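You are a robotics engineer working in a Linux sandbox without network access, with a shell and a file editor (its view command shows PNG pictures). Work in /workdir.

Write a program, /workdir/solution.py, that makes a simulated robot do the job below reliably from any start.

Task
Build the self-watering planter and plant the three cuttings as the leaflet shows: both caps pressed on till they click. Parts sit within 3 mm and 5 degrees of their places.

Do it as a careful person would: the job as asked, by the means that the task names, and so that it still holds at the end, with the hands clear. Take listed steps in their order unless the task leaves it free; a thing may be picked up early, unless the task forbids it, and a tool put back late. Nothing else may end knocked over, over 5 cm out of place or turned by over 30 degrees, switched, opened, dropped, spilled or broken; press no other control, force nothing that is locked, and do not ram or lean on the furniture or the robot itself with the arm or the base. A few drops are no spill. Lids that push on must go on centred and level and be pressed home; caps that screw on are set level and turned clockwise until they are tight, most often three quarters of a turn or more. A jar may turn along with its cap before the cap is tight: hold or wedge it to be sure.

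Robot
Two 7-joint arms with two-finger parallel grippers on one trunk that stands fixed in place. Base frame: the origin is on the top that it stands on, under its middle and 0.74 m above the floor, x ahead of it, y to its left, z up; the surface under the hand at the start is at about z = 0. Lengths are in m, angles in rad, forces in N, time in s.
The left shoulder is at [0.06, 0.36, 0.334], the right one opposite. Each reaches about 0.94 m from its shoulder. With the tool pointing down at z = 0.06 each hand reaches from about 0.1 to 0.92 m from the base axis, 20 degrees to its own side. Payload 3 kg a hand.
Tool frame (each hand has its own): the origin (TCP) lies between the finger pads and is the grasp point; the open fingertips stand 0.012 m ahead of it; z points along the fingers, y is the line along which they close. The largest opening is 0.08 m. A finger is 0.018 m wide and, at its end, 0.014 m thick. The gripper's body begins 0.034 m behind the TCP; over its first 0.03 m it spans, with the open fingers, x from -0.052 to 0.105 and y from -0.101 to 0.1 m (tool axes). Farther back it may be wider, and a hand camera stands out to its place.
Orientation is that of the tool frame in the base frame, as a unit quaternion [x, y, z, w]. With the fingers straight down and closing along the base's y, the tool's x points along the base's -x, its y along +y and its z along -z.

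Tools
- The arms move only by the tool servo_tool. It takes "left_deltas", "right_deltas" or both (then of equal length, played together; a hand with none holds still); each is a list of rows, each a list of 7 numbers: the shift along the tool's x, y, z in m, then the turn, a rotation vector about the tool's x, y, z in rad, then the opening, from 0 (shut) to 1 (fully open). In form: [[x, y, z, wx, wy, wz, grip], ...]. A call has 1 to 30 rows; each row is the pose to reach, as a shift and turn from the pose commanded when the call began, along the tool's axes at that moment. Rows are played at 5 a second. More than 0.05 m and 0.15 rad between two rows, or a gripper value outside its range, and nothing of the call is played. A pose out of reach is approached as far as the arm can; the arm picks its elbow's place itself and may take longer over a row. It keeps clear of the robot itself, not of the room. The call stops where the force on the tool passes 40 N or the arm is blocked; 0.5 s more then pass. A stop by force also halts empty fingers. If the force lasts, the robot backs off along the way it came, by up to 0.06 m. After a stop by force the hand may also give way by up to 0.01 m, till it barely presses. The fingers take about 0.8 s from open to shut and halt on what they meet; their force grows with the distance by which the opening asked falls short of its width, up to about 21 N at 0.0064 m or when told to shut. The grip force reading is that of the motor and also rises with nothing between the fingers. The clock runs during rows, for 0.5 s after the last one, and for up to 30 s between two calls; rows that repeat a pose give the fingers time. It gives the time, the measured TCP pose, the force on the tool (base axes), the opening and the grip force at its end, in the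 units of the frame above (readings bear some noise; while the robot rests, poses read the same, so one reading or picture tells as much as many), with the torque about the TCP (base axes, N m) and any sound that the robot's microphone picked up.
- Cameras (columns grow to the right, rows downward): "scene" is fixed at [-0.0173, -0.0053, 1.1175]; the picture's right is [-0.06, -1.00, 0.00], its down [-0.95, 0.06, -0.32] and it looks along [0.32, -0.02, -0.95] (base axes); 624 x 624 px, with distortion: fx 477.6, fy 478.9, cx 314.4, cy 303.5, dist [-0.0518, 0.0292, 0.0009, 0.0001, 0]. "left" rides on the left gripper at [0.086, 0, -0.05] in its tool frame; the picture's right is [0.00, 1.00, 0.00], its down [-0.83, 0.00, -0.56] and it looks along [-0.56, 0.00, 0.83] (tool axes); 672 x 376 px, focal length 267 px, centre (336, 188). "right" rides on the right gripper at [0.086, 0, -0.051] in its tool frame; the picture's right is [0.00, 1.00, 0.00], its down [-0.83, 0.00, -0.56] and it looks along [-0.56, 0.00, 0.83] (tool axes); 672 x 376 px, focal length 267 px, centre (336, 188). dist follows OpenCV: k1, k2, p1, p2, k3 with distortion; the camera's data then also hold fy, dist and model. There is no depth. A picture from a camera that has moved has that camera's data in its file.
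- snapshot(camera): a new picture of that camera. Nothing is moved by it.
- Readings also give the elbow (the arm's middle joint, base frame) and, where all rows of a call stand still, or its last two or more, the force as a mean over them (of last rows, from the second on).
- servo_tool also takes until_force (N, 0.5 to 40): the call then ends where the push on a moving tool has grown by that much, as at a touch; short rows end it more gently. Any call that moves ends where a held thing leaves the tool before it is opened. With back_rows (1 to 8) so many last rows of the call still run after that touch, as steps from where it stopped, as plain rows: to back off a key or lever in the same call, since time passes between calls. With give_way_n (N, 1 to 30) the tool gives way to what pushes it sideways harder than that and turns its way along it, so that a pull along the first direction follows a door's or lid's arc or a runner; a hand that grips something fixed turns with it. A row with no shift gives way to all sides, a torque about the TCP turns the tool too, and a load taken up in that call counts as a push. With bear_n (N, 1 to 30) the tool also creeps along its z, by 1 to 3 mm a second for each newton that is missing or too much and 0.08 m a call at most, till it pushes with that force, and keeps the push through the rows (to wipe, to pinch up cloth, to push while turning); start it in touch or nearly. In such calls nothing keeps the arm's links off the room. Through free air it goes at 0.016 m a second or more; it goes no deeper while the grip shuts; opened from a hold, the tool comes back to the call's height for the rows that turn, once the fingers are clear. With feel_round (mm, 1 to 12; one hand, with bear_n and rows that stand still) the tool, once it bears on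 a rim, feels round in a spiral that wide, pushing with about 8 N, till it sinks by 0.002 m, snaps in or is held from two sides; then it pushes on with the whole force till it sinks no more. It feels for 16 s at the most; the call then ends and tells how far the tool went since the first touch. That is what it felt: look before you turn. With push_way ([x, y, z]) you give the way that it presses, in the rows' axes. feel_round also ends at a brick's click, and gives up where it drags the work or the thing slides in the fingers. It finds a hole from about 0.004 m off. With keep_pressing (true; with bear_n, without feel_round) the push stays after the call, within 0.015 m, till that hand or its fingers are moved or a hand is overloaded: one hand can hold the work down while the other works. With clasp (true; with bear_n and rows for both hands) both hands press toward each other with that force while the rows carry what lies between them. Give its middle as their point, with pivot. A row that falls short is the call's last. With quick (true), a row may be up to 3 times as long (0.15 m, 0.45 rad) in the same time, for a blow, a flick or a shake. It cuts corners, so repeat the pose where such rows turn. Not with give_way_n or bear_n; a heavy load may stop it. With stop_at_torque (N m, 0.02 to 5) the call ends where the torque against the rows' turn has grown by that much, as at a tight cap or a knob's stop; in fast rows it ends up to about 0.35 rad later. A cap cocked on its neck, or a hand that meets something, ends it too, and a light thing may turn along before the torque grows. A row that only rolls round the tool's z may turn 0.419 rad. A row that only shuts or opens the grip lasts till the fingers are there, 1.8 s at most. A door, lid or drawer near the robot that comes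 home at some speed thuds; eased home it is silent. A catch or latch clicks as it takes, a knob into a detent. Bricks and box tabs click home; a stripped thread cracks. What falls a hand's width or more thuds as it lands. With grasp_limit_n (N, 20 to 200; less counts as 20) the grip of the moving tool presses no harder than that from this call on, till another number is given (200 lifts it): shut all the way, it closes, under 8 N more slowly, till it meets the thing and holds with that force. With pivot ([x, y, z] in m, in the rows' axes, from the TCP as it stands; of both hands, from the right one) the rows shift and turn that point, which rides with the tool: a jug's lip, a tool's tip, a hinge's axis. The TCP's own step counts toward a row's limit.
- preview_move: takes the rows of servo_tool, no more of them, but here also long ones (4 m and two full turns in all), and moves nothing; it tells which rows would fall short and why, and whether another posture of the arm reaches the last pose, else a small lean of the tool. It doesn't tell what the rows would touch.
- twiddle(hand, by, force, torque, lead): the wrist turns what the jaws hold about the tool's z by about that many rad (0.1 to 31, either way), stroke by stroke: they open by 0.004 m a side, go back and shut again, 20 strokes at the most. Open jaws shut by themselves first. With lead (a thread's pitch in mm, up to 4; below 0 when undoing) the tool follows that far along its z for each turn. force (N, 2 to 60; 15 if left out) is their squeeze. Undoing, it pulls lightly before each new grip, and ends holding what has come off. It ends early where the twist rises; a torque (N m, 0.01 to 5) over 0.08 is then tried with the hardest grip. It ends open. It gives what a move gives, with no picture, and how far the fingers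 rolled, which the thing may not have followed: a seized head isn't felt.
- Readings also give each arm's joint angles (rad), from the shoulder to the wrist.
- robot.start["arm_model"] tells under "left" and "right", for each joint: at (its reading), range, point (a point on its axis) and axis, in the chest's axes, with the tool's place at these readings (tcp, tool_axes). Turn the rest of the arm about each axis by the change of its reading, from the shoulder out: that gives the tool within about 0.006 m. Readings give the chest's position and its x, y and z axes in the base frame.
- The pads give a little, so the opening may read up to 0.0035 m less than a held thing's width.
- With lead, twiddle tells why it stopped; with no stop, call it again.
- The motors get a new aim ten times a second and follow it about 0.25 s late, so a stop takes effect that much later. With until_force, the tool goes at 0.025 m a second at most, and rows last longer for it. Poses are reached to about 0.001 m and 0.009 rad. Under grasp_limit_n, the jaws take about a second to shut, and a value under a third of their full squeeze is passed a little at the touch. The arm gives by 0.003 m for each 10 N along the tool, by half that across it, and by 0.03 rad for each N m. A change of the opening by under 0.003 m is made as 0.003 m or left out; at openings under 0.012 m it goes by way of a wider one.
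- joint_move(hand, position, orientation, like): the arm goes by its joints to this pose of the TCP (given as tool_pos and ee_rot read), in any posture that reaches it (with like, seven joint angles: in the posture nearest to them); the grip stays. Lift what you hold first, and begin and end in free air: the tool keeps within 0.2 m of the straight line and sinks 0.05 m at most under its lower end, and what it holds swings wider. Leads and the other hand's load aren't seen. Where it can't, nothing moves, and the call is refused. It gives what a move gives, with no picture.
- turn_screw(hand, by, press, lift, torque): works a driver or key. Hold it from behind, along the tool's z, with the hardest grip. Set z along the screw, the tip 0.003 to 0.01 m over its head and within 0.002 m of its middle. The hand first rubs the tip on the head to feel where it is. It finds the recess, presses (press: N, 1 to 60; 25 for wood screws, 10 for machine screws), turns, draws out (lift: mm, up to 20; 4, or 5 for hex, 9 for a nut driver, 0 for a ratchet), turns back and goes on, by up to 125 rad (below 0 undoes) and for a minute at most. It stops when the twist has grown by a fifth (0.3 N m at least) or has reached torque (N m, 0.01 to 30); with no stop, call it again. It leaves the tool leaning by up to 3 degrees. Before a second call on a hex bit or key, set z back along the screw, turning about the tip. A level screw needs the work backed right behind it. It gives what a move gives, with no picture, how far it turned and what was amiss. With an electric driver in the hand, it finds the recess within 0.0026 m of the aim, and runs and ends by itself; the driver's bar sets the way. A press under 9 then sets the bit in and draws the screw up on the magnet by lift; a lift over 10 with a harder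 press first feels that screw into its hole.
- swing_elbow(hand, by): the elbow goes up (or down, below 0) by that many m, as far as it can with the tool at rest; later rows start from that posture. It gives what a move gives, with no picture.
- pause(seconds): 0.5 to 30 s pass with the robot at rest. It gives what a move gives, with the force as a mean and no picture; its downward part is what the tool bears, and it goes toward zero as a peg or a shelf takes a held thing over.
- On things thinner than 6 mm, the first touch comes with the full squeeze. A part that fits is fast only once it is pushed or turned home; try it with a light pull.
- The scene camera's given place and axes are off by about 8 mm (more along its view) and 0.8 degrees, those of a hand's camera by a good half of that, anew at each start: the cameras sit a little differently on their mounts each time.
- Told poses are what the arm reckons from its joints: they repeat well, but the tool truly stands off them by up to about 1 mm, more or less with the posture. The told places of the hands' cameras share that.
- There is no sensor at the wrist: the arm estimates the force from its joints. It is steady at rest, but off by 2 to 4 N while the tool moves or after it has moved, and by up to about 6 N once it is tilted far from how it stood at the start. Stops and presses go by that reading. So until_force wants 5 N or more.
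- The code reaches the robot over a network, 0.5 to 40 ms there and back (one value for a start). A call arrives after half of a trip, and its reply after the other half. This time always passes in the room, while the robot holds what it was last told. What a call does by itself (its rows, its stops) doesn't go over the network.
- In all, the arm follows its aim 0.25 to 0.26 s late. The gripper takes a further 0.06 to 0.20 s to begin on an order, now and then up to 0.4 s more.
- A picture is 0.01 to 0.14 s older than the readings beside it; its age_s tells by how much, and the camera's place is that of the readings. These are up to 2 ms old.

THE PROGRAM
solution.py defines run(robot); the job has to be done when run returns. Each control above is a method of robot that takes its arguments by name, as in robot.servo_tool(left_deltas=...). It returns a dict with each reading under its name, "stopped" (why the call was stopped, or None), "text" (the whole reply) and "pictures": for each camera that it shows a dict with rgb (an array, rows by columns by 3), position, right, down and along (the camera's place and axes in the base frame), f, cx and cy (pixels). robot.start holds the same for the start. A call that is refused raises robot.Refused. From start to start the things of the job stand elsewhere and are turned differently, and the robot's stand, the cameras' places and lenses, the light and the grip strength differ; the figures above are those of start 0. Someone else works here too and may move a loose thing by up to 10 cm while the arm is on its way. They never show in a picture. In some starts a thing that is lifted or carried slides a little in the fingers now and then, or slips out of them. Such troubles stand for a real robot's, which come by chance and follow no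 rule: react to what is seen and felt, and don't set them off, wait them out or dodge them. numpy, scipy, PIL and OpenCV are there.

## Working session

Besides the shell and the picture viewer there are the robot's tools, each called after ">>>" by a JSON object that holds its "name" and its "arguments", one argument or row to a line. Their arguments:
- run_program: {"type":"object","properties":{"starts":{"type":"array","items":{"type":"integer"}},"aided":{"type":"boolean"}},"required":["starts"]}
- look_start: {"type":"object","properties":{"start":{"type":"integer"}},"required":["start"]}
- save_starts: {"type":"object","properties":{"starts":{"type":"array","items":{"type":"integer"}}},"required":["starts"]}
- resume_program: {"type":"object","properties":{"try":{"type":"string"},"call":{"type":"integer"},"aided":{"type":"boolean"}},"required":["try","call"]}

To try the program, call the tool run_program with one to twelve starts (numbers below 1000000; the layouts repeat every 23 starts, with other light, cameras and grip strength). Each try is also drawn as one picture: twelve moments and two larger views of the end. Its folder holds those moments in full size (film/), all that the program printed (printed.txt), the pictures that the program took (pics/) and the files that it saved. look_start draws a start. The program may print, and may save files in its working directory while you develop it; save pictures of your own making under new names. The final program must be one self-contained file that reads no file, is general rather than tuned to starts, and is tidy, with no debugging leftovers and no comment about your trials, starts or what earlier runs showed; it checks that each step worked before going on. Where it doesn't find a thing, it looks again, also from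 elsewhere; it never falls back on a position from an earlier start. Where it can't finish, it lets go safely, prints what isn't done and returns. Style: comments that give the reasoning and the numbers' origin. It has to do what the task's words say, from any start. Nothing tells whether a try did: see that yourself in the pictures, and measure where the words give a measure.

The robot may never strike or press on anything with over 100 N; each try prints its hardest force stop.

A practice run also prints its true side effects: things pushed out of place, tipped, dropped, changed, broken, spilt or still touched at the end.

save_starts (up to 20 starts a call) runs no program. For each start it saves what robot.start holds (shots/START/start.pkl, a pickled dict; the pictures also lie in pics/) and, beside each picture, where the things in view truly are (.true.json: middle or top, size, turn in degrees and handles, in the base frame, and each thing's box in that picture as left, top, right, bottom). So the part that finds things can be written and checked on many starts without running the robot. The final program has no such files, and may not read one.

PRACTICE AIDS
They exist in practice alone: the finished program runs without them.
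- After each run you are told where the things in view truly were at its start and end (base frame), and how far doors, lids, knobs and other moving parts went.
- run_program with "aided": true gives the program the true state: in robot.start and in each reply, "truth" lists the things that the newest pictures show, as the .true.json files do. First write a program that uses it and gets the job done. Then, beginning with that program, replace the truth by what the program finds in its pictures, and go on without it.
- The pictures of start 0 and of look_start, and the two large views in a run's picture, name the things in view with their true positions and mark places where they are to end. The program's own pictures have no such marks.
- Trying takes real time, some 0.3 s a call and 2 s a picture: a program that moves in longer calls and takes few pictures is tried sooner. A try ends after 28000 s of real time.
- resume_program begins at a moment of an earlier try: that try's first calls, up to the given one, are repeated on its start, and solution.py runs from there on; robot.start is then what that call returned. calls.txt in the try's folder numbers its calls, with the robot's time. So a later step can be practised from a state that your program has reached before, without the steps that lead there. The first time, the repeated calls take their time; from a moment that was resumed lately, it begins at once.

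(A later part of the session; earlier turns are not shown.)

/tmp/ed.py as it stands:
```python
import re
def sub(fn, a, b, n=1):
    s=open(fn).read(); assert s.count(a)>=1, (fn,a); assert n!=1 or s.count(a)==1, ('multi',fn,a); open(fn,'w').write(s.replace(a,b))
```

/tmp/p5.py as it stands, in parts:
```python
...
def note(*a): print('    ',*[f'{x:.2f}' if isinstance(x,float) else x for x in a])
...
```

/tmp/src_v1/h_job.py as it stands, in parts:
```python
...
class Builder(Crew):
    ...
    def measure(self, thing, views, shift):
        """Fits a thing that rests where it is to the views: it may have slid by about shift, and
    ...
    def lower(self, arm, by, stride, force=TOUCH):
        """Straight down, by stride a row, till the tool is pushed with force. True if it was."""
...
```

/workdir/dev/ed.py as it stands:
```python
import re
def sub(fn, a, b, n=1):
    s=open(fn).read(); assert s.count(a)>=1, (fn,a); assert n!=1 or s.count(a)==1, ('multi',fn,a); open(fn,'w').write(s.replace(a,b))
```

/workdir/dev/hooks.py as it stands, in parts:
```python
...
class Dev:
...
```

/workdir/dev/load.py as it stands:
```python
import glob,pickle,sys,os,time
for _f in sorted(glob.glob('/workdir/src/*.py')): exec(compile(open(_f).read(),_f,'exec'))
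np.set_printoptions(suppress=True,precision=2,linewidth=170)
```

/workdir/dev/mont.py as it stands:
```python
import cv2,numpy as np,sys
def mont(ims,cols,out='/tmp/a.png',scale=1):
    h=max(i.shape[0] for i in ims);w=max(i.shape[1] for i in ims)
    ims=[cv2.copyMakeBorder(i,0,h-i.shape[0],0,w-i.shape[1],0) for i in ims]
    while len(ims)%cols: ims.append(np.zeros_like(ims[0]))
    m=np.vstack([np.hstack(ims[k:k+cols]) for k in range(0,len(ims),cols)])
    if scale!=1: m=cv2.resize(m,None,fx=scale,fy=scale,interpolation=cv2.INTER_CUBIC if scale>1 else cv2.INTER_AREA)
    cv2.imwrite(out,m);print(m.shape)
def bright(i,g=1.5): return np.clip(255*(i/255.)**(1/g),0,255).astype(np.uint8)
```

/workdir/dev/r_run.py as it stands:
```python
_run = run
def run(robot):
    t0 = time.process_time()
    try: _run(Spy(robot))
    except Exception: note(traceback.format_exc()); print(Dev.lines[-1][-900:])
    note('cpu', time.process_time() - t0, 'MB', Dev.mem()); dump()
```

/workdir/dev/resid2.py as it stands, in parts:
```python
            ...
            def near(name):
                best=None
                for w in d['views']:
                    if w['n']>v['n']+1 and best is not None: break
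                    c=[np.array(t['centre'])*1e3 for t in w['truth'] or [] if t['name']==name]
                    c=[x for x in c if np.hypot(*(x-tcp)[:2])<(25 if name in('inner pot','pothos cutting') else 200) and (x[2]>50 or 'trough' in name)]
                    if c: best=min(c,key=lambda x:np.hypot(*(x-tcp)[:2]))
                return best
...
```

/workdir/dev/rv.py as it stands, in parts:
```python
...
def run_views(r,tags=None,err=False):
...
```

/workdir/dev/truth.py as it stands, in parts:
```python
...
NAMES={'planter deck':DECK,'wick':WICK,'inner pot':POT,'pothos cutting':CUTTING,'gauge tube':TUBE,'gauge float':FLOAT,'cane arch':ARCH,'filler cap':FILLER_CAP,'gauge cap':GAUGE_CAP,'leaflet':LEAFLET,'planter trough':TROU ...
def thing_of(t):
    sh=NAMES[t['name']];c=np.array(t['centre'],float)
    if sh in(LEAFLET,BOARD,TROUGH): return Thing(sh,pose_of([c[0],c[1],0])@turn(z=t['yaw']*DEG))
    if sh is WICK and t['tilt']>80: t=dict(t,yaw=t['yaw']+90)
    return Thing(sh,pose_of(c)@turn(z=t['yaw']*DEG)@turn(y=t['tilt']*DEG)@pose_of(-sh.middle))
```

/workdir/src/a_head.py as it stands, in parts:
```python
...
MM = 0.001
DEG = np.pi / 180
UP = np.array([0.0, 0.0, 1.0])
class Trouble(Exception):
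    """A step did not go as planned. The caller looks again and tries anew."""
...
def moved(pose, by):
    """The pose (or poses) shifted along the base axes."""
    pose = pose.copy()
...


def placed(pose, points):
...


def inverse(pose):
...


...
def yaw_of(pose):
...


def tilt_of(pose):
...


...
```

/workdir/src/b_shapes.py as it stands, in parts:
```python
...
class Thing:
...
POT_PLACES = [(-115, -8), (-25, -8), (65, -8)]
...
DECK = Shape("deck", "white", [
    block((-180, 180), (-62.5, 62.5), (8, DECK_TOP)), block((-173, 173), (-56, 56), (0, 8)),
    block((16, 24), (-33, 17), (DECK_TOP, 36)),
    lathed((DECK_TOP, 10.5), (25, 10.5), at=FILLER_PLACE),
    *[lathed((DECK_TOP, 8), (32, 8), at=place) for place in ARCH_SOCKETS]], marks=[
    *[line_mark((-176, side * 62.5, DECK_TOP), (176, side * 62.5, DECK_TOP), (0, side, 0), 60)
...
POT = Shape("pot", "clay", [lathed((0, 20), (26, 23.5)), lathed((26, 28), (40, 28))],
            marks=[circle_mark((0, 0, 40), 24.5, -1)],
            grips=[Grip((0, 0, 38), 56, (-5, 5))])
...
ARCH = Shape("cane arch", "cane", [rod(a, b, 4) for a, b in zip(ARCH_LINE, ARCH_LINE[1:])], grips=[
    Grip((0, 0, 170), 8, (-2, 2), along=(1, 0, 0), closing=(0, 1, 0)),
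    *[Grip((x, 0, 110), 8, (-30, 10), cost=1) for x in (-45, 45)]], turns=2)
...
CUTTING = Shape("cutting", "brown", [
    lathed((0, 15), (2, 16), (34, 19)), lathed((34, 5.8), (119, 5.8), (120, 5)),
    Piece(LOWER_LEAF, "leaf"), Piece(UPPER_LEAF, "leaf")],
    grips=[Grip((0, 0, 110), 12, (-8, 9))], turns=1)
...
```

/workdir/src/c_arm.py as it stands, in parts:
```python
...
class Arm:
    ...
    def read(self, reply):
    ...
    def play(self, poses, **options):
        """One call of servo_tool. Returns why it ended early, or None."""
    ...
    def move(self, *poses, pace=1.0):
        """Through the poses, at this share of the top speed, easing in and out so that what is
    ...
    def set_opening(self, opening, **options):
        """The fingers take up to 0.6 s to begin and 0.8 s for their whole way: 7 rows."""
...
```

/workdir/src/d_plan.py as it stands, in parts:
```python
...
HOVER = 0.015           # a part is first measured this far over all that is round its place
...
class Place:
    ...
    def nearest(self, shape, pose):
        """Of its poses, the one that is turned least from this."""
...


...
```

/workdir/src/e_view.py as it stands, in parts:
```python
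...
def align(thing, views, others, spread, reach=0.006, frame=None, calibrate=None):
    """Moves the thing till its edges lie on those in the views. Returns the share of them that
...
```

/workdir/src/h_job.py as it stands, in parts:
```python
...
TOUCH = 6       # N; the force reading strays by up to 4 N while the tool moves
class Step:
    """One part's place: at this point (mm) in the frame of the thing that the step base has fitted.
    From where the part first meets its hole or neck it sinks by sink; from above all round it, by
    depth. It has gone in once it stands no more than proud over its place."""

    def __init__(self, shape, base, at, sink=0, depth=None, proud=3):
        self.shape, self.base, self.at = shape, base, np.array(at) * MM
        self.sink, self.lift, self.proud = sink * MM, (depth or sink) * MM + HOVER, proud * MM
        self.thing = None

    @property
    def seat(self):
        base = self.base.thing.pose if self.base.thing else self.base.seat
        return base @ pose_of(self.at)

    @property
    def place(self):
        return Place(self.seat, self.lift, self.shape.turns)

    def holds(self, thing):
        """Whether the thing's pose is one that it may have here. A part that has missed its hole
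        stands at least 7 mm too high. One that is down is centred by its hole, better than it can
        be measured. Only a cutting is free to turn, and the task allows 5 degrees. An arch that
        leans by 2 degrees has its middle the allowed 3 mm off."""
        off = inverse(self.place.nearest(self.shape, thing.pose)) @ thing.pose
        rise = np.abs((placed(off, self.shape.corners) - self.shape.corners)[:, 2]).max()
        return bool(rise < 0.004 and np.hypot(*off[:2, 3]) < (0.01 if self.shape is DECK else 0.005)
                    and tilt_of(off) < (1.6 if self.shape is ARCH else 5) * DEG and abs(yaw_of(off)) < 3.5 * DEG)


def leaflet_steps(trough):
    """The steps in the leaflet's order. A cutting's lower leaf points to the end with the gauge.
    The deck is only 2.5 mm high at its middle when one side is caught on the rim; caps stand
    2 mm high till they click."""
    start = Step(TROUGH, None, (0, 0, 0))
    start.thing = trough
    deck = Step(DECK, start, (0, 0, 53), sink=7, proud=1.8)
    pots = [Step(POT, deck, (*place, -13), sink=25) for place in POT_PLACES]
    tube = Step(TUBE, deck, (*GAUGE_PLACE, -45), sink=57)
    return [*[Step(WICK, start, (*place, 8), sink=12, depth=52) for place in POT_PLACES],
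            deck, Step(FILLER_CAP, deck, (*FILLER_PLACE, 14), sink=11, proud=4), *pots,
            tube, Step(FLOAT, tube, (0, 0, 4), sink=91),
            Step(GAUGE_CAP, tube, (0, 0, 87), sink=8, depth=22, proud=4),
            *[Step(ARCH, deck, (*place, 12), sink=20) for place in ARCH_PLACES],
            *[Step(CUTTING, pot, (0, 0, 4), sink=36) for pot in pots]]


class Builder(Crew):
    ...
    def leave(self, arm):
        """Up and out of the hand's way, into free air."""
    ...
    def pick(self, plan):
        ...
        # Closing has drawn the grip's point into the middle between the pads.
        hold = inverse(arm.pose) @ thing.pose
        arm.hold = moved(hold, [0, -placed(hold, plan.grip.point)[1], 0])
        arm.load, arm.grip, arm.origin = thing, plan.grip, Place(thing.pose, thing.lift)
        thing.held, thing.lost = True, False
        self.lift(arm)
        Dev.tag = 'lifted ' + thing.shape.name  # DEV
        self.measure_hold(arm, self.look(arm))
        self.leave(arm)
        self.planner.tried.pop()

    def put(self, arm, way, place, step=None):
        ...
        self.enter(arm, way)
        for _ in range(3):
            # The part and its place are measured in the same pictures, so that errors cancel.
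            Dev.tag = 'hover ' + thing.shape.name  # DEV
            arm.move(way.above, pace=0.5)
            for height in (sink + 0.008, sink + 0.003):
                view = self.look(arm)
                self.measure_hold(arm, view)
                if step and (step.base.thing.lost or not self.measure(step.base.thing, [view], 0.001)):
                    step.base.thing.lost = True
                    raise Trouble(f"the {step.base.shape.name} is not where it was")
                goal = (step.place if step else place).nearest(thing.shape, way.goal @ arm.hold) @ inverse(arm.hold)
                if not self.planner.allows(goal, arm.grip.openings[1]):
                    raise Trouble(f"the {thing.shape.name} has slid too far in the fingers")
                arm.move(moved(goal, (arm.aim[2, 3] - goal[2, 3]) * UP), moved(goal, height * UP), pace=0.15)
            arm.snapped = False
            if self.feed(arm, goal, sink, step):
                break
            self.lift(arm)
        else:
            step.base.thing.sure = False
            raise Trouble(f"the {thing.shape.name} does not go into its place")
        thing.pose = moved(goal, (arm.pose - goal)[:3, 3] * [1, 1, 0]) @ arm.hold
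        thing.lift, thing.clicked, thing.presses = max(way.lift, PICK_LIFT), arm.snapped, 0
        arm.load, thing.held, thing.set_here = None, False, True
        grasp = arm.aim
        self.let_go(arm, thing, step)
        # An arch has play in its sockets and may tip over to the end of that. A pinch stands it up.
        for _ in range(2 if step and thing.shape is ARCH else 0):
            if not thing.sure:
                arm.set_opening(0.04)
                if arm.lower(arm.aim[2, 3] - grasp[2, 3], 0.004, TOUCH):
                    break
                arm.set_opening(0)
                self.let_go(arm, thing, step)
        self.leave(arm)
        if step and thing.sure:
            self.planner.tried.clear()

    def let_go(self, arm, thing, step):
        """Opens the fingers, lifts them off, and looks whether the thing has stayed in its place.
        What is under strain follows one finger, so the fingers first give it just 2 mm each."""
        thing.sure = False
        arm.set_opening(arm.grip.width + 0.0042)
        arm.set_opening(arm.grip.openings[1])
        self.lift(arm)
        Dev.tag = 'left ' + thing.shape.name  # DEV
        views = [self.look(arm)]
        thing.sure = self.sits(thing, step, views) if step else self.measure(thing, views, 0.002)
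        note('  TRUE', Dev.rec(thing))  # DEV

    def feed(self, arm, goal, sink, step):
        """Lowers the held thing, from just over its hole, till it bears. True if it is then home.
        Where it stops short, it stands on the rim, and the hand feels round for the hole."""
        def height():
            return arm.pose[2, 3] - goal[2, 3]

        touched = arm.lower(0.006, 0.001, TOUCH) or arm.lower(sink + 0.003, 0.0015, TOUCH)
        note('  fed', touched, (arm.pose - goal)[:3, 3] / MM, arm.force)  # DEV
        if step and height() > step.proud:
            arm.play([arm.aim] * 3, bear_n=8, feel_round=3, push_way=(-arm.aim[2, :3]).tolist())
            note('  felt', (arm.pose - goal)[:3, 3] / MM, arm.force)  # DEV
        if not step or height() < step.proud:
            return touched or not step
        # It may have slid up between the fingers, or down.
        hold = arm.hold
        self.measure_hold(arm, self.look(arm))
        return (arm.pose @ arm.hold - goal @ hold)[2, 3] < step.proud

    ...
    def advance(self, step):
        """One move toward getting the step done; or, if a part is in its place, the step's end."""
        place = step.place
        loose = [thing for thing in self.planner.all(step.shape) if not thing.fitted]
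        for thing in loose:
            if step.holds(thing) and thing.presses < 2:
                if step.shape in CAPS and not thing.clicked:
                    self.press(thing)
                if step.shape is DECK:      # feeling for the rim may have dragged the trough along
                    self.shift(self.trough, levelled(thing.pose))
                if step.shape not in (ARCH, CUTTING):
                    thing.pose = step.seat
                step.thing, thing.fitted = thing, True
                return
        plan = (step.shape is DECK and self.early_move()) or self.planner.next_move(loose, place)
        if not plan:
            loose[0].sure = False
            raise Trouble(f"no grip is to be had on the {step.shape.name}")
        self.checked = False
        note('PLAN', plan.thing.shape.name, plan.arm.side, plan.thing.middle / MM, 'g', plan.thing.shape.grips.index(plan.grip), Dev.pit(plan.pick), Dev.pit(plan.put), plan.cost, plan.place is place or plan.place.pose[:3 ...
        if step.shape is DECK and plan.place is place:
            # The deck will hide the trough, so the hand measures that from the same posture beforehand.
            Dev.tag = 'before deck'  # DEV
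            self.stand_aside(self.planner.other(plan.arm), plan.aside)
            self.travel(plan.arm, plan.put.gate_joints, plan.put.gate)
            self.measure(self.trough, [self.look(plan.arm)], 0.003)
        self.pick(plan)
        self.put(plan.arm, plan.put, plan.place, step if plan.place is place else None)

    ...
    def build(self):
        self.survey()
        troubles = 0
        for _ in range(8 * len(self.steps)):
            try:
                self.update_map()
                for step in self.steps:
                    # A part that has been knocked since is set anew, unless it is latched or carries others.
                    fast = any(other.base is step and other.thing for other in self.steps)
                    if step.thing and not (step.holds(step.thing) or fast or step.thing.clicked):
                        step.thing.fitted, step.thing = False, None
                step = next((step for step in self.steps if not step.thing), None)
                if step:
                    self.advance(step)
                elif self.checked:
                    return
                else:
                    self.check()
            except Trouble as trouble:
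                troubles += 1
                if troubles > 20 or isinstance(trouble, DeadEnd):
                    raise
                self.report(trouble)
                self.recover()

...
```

```bash
cd /workdir && cat dev/rv.py dev/truth.py dev/layouts.py | head -70; sed -n '/^DECK = /,/^POT = /p' src/b_shapes.py; sed -n '/^POT = /,/^TUBE/p' src/b_shapes.py
```

```text
# load the views of a run
from load import *
from mont import *
from oldviews import draw,ortho
exec(open('/workdir/dev/truth.py').read())
SH={s.name:s for s in NAMES.values()}
class FA:
    def __init__(s,side): s.side=side;s.gains=np.ones(3,np.float32);s.camera_error=np.eye(4);s.width=.08;s.pose=np.eye(4);s.hold=np.eye(4);s.mount=pose_of([.0863,.0003,-.0506],np.array([[0,1,0],[-.8261,0,-.5635],[-.5635,0,.8261]]).T)
def rundir(r): return glob.glob(f"/workdir/runs/{int(r):03d}_*" if isinstance(r,int) else f"/workdir/runs/{r[0]:03d}_start{r[1]}")[0]
def run_views(r,tags=None,err=False):
    D=rundir(r);d=pickle.load(open(D+'/dev.pkl','rb'));A={s:FA(s) for s in('left','right')};V=[]
    F=sorted((f for f in glob.glob(D+'/pics/*.png') if not os.path.basename(f).startswith('000') and 'scene' not in f),key=lambda f:int(os.path.basename(f).split('_')[0]))[-len(d['views']):]
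    for e,f in zip(d['views'],F):
        if tags and not any(t in e['tag'] for t in tags): continue
        a=A[e['side']];a.width=e['width'];a.hold=e['hold'];a.mount=e.get('mount',a.mount)
        if err: a.camera_error=e['err']
        if 'gains' in e: a.gains=e['gains']
        pic=dict(e['pic'],rgb=cv2.imread(f)[...,::-1].copy())
        v=View(a,pic,e['balls'],e['held'] and Thing(SH[e['held']],np.eye(4)));v.e=e;v.tag=e['tag'];v.n=e['n'];V.append(v)
        v.things=[]
        for n,p,f,h in e['things']: t=Thing(SH[n],p);t.fitted=f;t.held=h;v.things.append(t)
    return V,A,[thing_of(t) for t in d['truth']]
# truth records -> Things (needs the solution's names in its globals)
NAMES={'planter deck':DECK,'wick':WICK,'inner pot':POT,'pothos cutting':CUTTING,'gauge tube':TUBE,'gauge float':FLOAT,'cane arch':ARCH,'filler cap':FILLER_CAP,'gauge cap':GAUGE_CAP,'leaflet':LEAFLET,'planter trough':TROUGH,'parts board':BOARD}
def thing_of(t):
    sh=NAMES[t['name']];c=np.array(t['centre'],float)
    if sh in(LEAFLET,BOARD,TROUGH): return Thing(sh,pose_of([c[0],c[1],0])@turn(z=t['yaw']*DEG))
    if sh is WICK and t['tilt']>80: t=dict(t,yaw=t['yaw']+90)
    return Thing(sh,pose_of(c)@turn(z=t['yaw']*DEG)@turn(y=t['tilt']*DEG)@pose_of(-sh.middle))
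# merged truth per layout
from rv import *
sys.path.insert(0,'/workdir');import tab
RUN={s:((10,1) if s==1 else (12,s) if s==9 or s>12 else (11,s)) for s in range(23)}
def recs(s):
    T=list(pickle.load(open(rundir(RUN[s])+'/dev.pkl','rb'))['truth'])
    for k in (s,s+23,s+46):
        if os.path.exists(f'/workdir/shots/{k}'):
            for t in tab.things(k):
                if t['name'] in NAMES and not any(o['name']==t['name'] and np.linalg.norm(np.subtract(o['centre'],t['centre']))<.012 for o in T): T.append(t)
    return T
if __name__=='__main__':
    from collections import Counter
    want={'planter deck':1,'wick':3,'inner pot':3,'pothos cutting':3,'gauge tube':1,'gauge float':1,'cane arch':2,'filler cap':1,'gauge cap':1,'leaflet':1,'planter trough':1,'parts board':1}
    for s in range(23):
        T=recs(s);c=Counter(t['name'] for t in T)
        print(s,len(T),{k:c[k]-v for k,v in want.items() if c[k]!=v},[(t['name'],t['tilt']) for t in T if t['tilt']>2 and t['name']!='gauge cap'])
DECK = Shape("deck", "white", [
    block((-180, 180), (-62.5, 62.5), (8, DECK_TOP)), block((-173, 173), (-56, 56), (0, 8)),
    block((16, 24), (-33, 17), (DECK_TOP, 36)),
    lathed((DECK_TOP, 10.5), (25, 10.5), at=FILLER_PLACE),
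    *[lathed((DECK_TOP, 8), (32, 8), at=place) for place in ARCH_SOCKETS]], marks=[
    *[line_mark((-176, side * 62.5, DECK_TOP), (176, side * 62.5, DECK_TOP), (0, side, 0), 60)
      for side in (-1, 1)],
    *[line_mark((side * 180, -59, DECK_TOP), (side * 180, 59, DECK_TOP), (side, 0, 0), 24)
      for side in (-1, 1)],
    *[circle_mark((*place, DECK_TOP), 24, -1) for place in POT_PLACES],
    circle_mark((*GAUGE_PLACE, DECK_TOP), 11.5, -1), circle_mark((*FILLER_PLACE, 25), 6.5, -1),
    *[circle_mark((*place, 32), 4.3, -1) for place in ARCH_SOCKETS]],
    grips=[Grip((20, -3, 27), 8, (-2, 6), closing=(1, 0, 0))], turns=1, outlined=False,
    solid=lambda points: cdist(points[:, :2], [*POT_PLACES, GAUGE_PLACE]).min(1) > 27)

WICK = Shape("wick", "cream", [lathed((0, 5), (1, 6), (35, 6), (36, 5))],
             marks=[circle_mark((0, 0, 36), 5.2, 0)],
             grips=[Grip((0, 0, 29), 12, (-11, 10)), end_grip(36)])
FILLER_CAP = Shape("filler cap", "blue", [lathed((0, 16), (18, 16), (19.4, 15.4), (20, 14))],
                   grips=[Grip((0, 0, 14), 32, (-4, 7)), end_grip(20)])
POT = Shape("pot", "clay", [lathed((0, 20), (26, 23.5)), lathed((26, 28), (40, 28))],
POT = Shape("pot", "clay", [lathed((0, 20), (26, 23.5)), lathed((26, 28), (40, 28))],
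            marks=[circle_mark((0, 0, 40), 24.5, -1)],
            grips=[Grip((0, 0, 38), 56, (-5, 5))])
# The tube is held just under its collar, where the pads lie on it over their whole height.
TUBE = Shape("gauge tube", "green", [lathed((0, 10), (1, 11), (95, 11)), lathed((82, 14), (86, 14))],
```

```bash
cd /workdir && export OMP_NUM_THREADS=1 && cat > dev/t_guide.py <<'EOF'
from rv import *
np.set_printoptions(precision=2,suppress=True,linewidth=200)
out=[]
for r in [(26,s) for s in (41,44,45,48,53,56,60,61)]+[(24,s) for s in (25,30,32,34)]:
    V,A,T=run_views(r,['left cutting'],err=True)
    for v in V:
        tr=[thing_of(t) for t in v.e['truth'] if t['name'] in NAMES]
        tcp=v.tool[:3,3];near=lambda L,sh:min((t for t in L if t.shape is sh),key=lambda t:np.linalg.norm((t.middle-tcp)[:2]),default=None)
        c,p,d=(near(v.things,s) for s in (CUTTING,POT,DECK));tc,tp,td=(near(tr,s) for s in (CUTTING,POT,DECK))
        if td is None or tp is None or tc is None: continue
        e=[];cnt=[]
        for t,true,sp in ((c,tc,[.001,.001,.002,.008,.008,.08]),(p,tp,[.001,.001,.0007,0,0,0]),(d,td,[.001,.001,.0007,0,0,.005])):
            x=Thing(t.shape,t.pose);s,n=align(x,[v],[o for o in v.things if o is not t],sp,.004,frame=t.pose if t is c else None)
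            if t is d:
                loc=placed(inverse(d.pose),c.middle);nom=min(POT_PLACES,key=lambda q:abs(q[0]*MM-loc[0]));q=np.array([*nom,0])*MM
                e.append((placed(x.pose,q)-placed(true.pose,q))[:2]/MM)
            else: e.append((x.middle-true.middle)[:2]/MM-([.9,1.6] if t is c else 0))
            cnt.append(n)
        out.append(np.r_[e[0]-e[1],e[0]-e[2],cnt])
out=np.array(out);print(out[:,:4].mean(0),out[:,:4].std(0),len(out),out[:,4:].min(0),np.median(out[:,4:],0))
EOF
./py dev/t_guide.py
```

```text
[-0.38 -0.39 -0.25 -0.57] [0.83 1.07 0.72 1.11] 44 [26.  0.  0.] [ 93.5  86.  132.5]
```

```bash
cd /workdir && export OMP_NUM_THREADS=1 && sed -i 's/if td is None or tp is None or tc is None: continue/if td is None or tp is None or tc is None or c.pose[2,3]<.03: continue/' dev/t_guide.py && echo 'print(out[np.argsort(-np.abs(out[:,2:4]).max(1))[:8]])' >> dev/t_guide.py && ./py dev/t_guide.py
```

```text
[-0.15  0.01 -0.03 -0.14] [0.45 0.5  0.36 0.59] 36 [26. 53. 80.] [ 91.   89.5 140.5]
[[ -0.27  -1.1   -0.13  -1.42  26.    82.   124.  ]
 [ -0.14  -0.41   0.22  -1.34 114.    85.   181.  ]
 [  0.19   0.18  -0.79   1.07 116.    77.   168.  ]
 [ -0.14  -0.92   0.09  -0.96  89.    86.   145.  ]
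 [  0.07  -0.28  -0.4   -0.92  92.    95.   136.  ]
 [ -0.21  -0.63   0.39  -0.92  84.    94.   108.  ]
 [ -0.24  -0.1    0.45  -0.85 227.   111.   113.  ]
 [ -0.86  -0.43   0.15  -0.85 190.   120.   115.  ]]
```

```bash
cd /workdir && export OMP_NUM_THREADS=1 && cat > /tmp/e6.py <<'EOF'
from ed import *
H='/workdir/src/h_job.py'
sub(H,'''    depth. It has gone in once it stands no more than proud over its place."""

    def __init__(self, shape, base, at, sink=0, depth=None, proud=3):
        self.shape, self.base, self.at = shape, base, np.array(at) * MM
        self.sink, self.lift, self.proud = sink * MM, (depth or sink) * MM + HOVER, proud * MM
        self.thing = None
''','''    depth. It has gone in once it stands no more than proud over its place. A part that its hole
    does not centre may be left as far off as play."""

    def __init__(self, shape, base, at, sink=0, depth=None, proud=3, play=np.inf):
        self.shape, self.base, self.at = shape, base, np.array(at) * MM
        self.sink, self.lift = sink * MM, (depth or sink) * MM + HOVER
        self.proud, self.play = proud * MM, play * MM
        self.thing = None

    @property
    def guide(self):
        """The thing by which the place is measured. So that the play of pot and cutting does not
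        add up, a cutting goes by the deck."""
        return (self.base.base if self.shape is CUTTING else self.base).thing
''')
s=open(H).read();i=s.index('    def holds(self, thing):');j=s.index('def leaflet_steps')
s=s[:i]+'''    def holds(self, thing):
        """Whether the thing is down in this place. A part that has missed its hole stands at least
        7 mm too high. Only a cutting is free to turn, and the task allows 5 degrees."""
        off = inverse(self.place.nearest(self.shape, thing.pose)) @ thing.pose
        rise = np.abs((placed(off, self.shape.corners) - self.shape.corners)[:, 2]).max()
        return bool(rise < 0.004 and np.hypot(*off[:2, 3]) < (0.01 if self.shape is DECK else 0.005)
                    and tilt_of(off) < 5 * DEG and abs(yaw_of(off)) < 3.5 * DEG)

    def miss(self, thing):
        """How far the thing's middle is off to the side."""
        return np.hypot(*(thing.middle - placed(self.seat, self.shape.middle))[:2])

    def met_by(self, thing):
        """Whether the thing may stay as it is. A millimetre is allowed for the measurement."""
        return self.holds(thing) and self.miss(thing) < self.play + 0.001


'''+s[j:]
i=s.index('        grasp = arm.aim\n');j=s.index('        self.leave(arm)\n        if step and thing.sure:')
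s=s[:i]+'''        self.let_go(arm, thing, step)
        for _ in range(3):
            if step and thing.sure and step.miss(thing) > step.play:
                self.centre(arm, thing, step)
'''+s[j:]
open(H,'w').write(s)
sub(H,'''    def feed(self, arm''','''    def centre(self, arm, thing, step):
        """Takes the thing that the hand has just left, and sets it in the middle of its place."""
        grasp, goal = (pose @ inverse(arm.hold) for pose in (thing.pose, step.place.nearest(thing.shape, thing.pose)))
        note('  centre', step.miss(thing) / MM)  # DEV
        thing.sure = False
        arm.move(moved(grasp, arm.way.lift * UP), pace=0.25)
        if not arm.lower(arm.way.lift, 0.004, TOUCH):
            arm.set_opening(0)
            arm.move(moved(grasp, 0.003 * UP), moved(goal, 0.003 * UP), pace=0.05)
            arm.lower(0.006, 0.001, TOUCH)
            note('  refed', (arm.pose - goal)[:3, 3] / MM, arm.force)  # DEV
            thing.pose = goal @ arm.hold
            self.let_go(arm, thing, step)

    def feed(self, arm''')
sub(H,'''                if step and (step.base.thing.lost or not self.measure(step.base.thing, [view], 0.001)):
                    step.base.thing.lost = True
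                    raise Trouble(f"the {step.base.shape.name} is not where it was")''','''                if step and (step.guide.lost or not self.measure(step.guide, [view], 0.001)):
                    step.guide.lost = True
                    raise Trouble(f"the {step.guide.shape.name} is not where it was")''')
sub(H,'''    2 mm high till they click."""''','''    2 mm high till they click. Of the task's 3 mm, up to 1.5 go to the deck's play in the trough.
    An arch rocks by up to 2 mm for a while, and stays 4 mm off if it tips to the end of its play."""''')
sub(H,'Step(ARCH, deck, (*place, 12), sink=20)','Step(ARCH, deck, (*place, 12), sink=20, play=2)')
sub(H,'Step(CUTTING, pot, (0, 0, 4), sink=36)','Step(CUTTING, pot, (0, 0, 4), sink=36, play=1.2)')
sub(H,'if step.holds(thing) and thing.presses < 2:','if step.met_by(thing) and thing.presses < 2:')
sub(H,'not (step.holds(step.thing) or fast','not (step.met_by(step.thing) or fast')
sub(H,"note('  TRUE', Dev.rec(thing))","note('  TRUE', Dev.rec(thing), step and step.miss(thing) / MM)")
EOF
./py /tmp/e6.py; ./build dev/r_run.py; grep -n "def check" -A 10 src/h_job.py
```

```text
2493 solution.py
381:    def check(self):
382-        """Looks at the finished planter from all sides. What does not seem to sit gets a closer look."""
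383-        Dev.tag = 'check'  # DEV
384-        views = self.look_round(self.trough.middle + 0.06 * UP, 0.2, 0.25, 4)
385-        self.measure(self.planner.all(DECK)[0], views, 0.001)
386-        for step in self.steps:
387-            step.thing.sure = step.shape in (WICK, FLOAT) or self.sits(step.thing, step, views)     # those are covered
388-        self.checked = True
389-
390-    def build(self):
391-        self.survey()
```

```bash
cd /workdir && ls && ls runs | tail -20 && wc -l src/*.py
```

```text
bak
build
dev
pics
py
runs
shots
solution.py
src
start0
tab.py
022_start8
023_start1
024_start24
024_start25
024_start30
024_start32
024_start33
024_start34
024_start37
024_start38
025_start24
026_start41
026_start44
026_start45
026_start48
026_start53
026_start56
026_start60
026_start61
027_start56
   140 src/a_head.py
   272 src/b_shapes.py
   225 src/c_arm.py
   584 src/d_plan.py
   298 src/e_view.py
   223 src/f_find.py
   241 src/g_crew.py
   432 src/h_job.py
  2415 total
```

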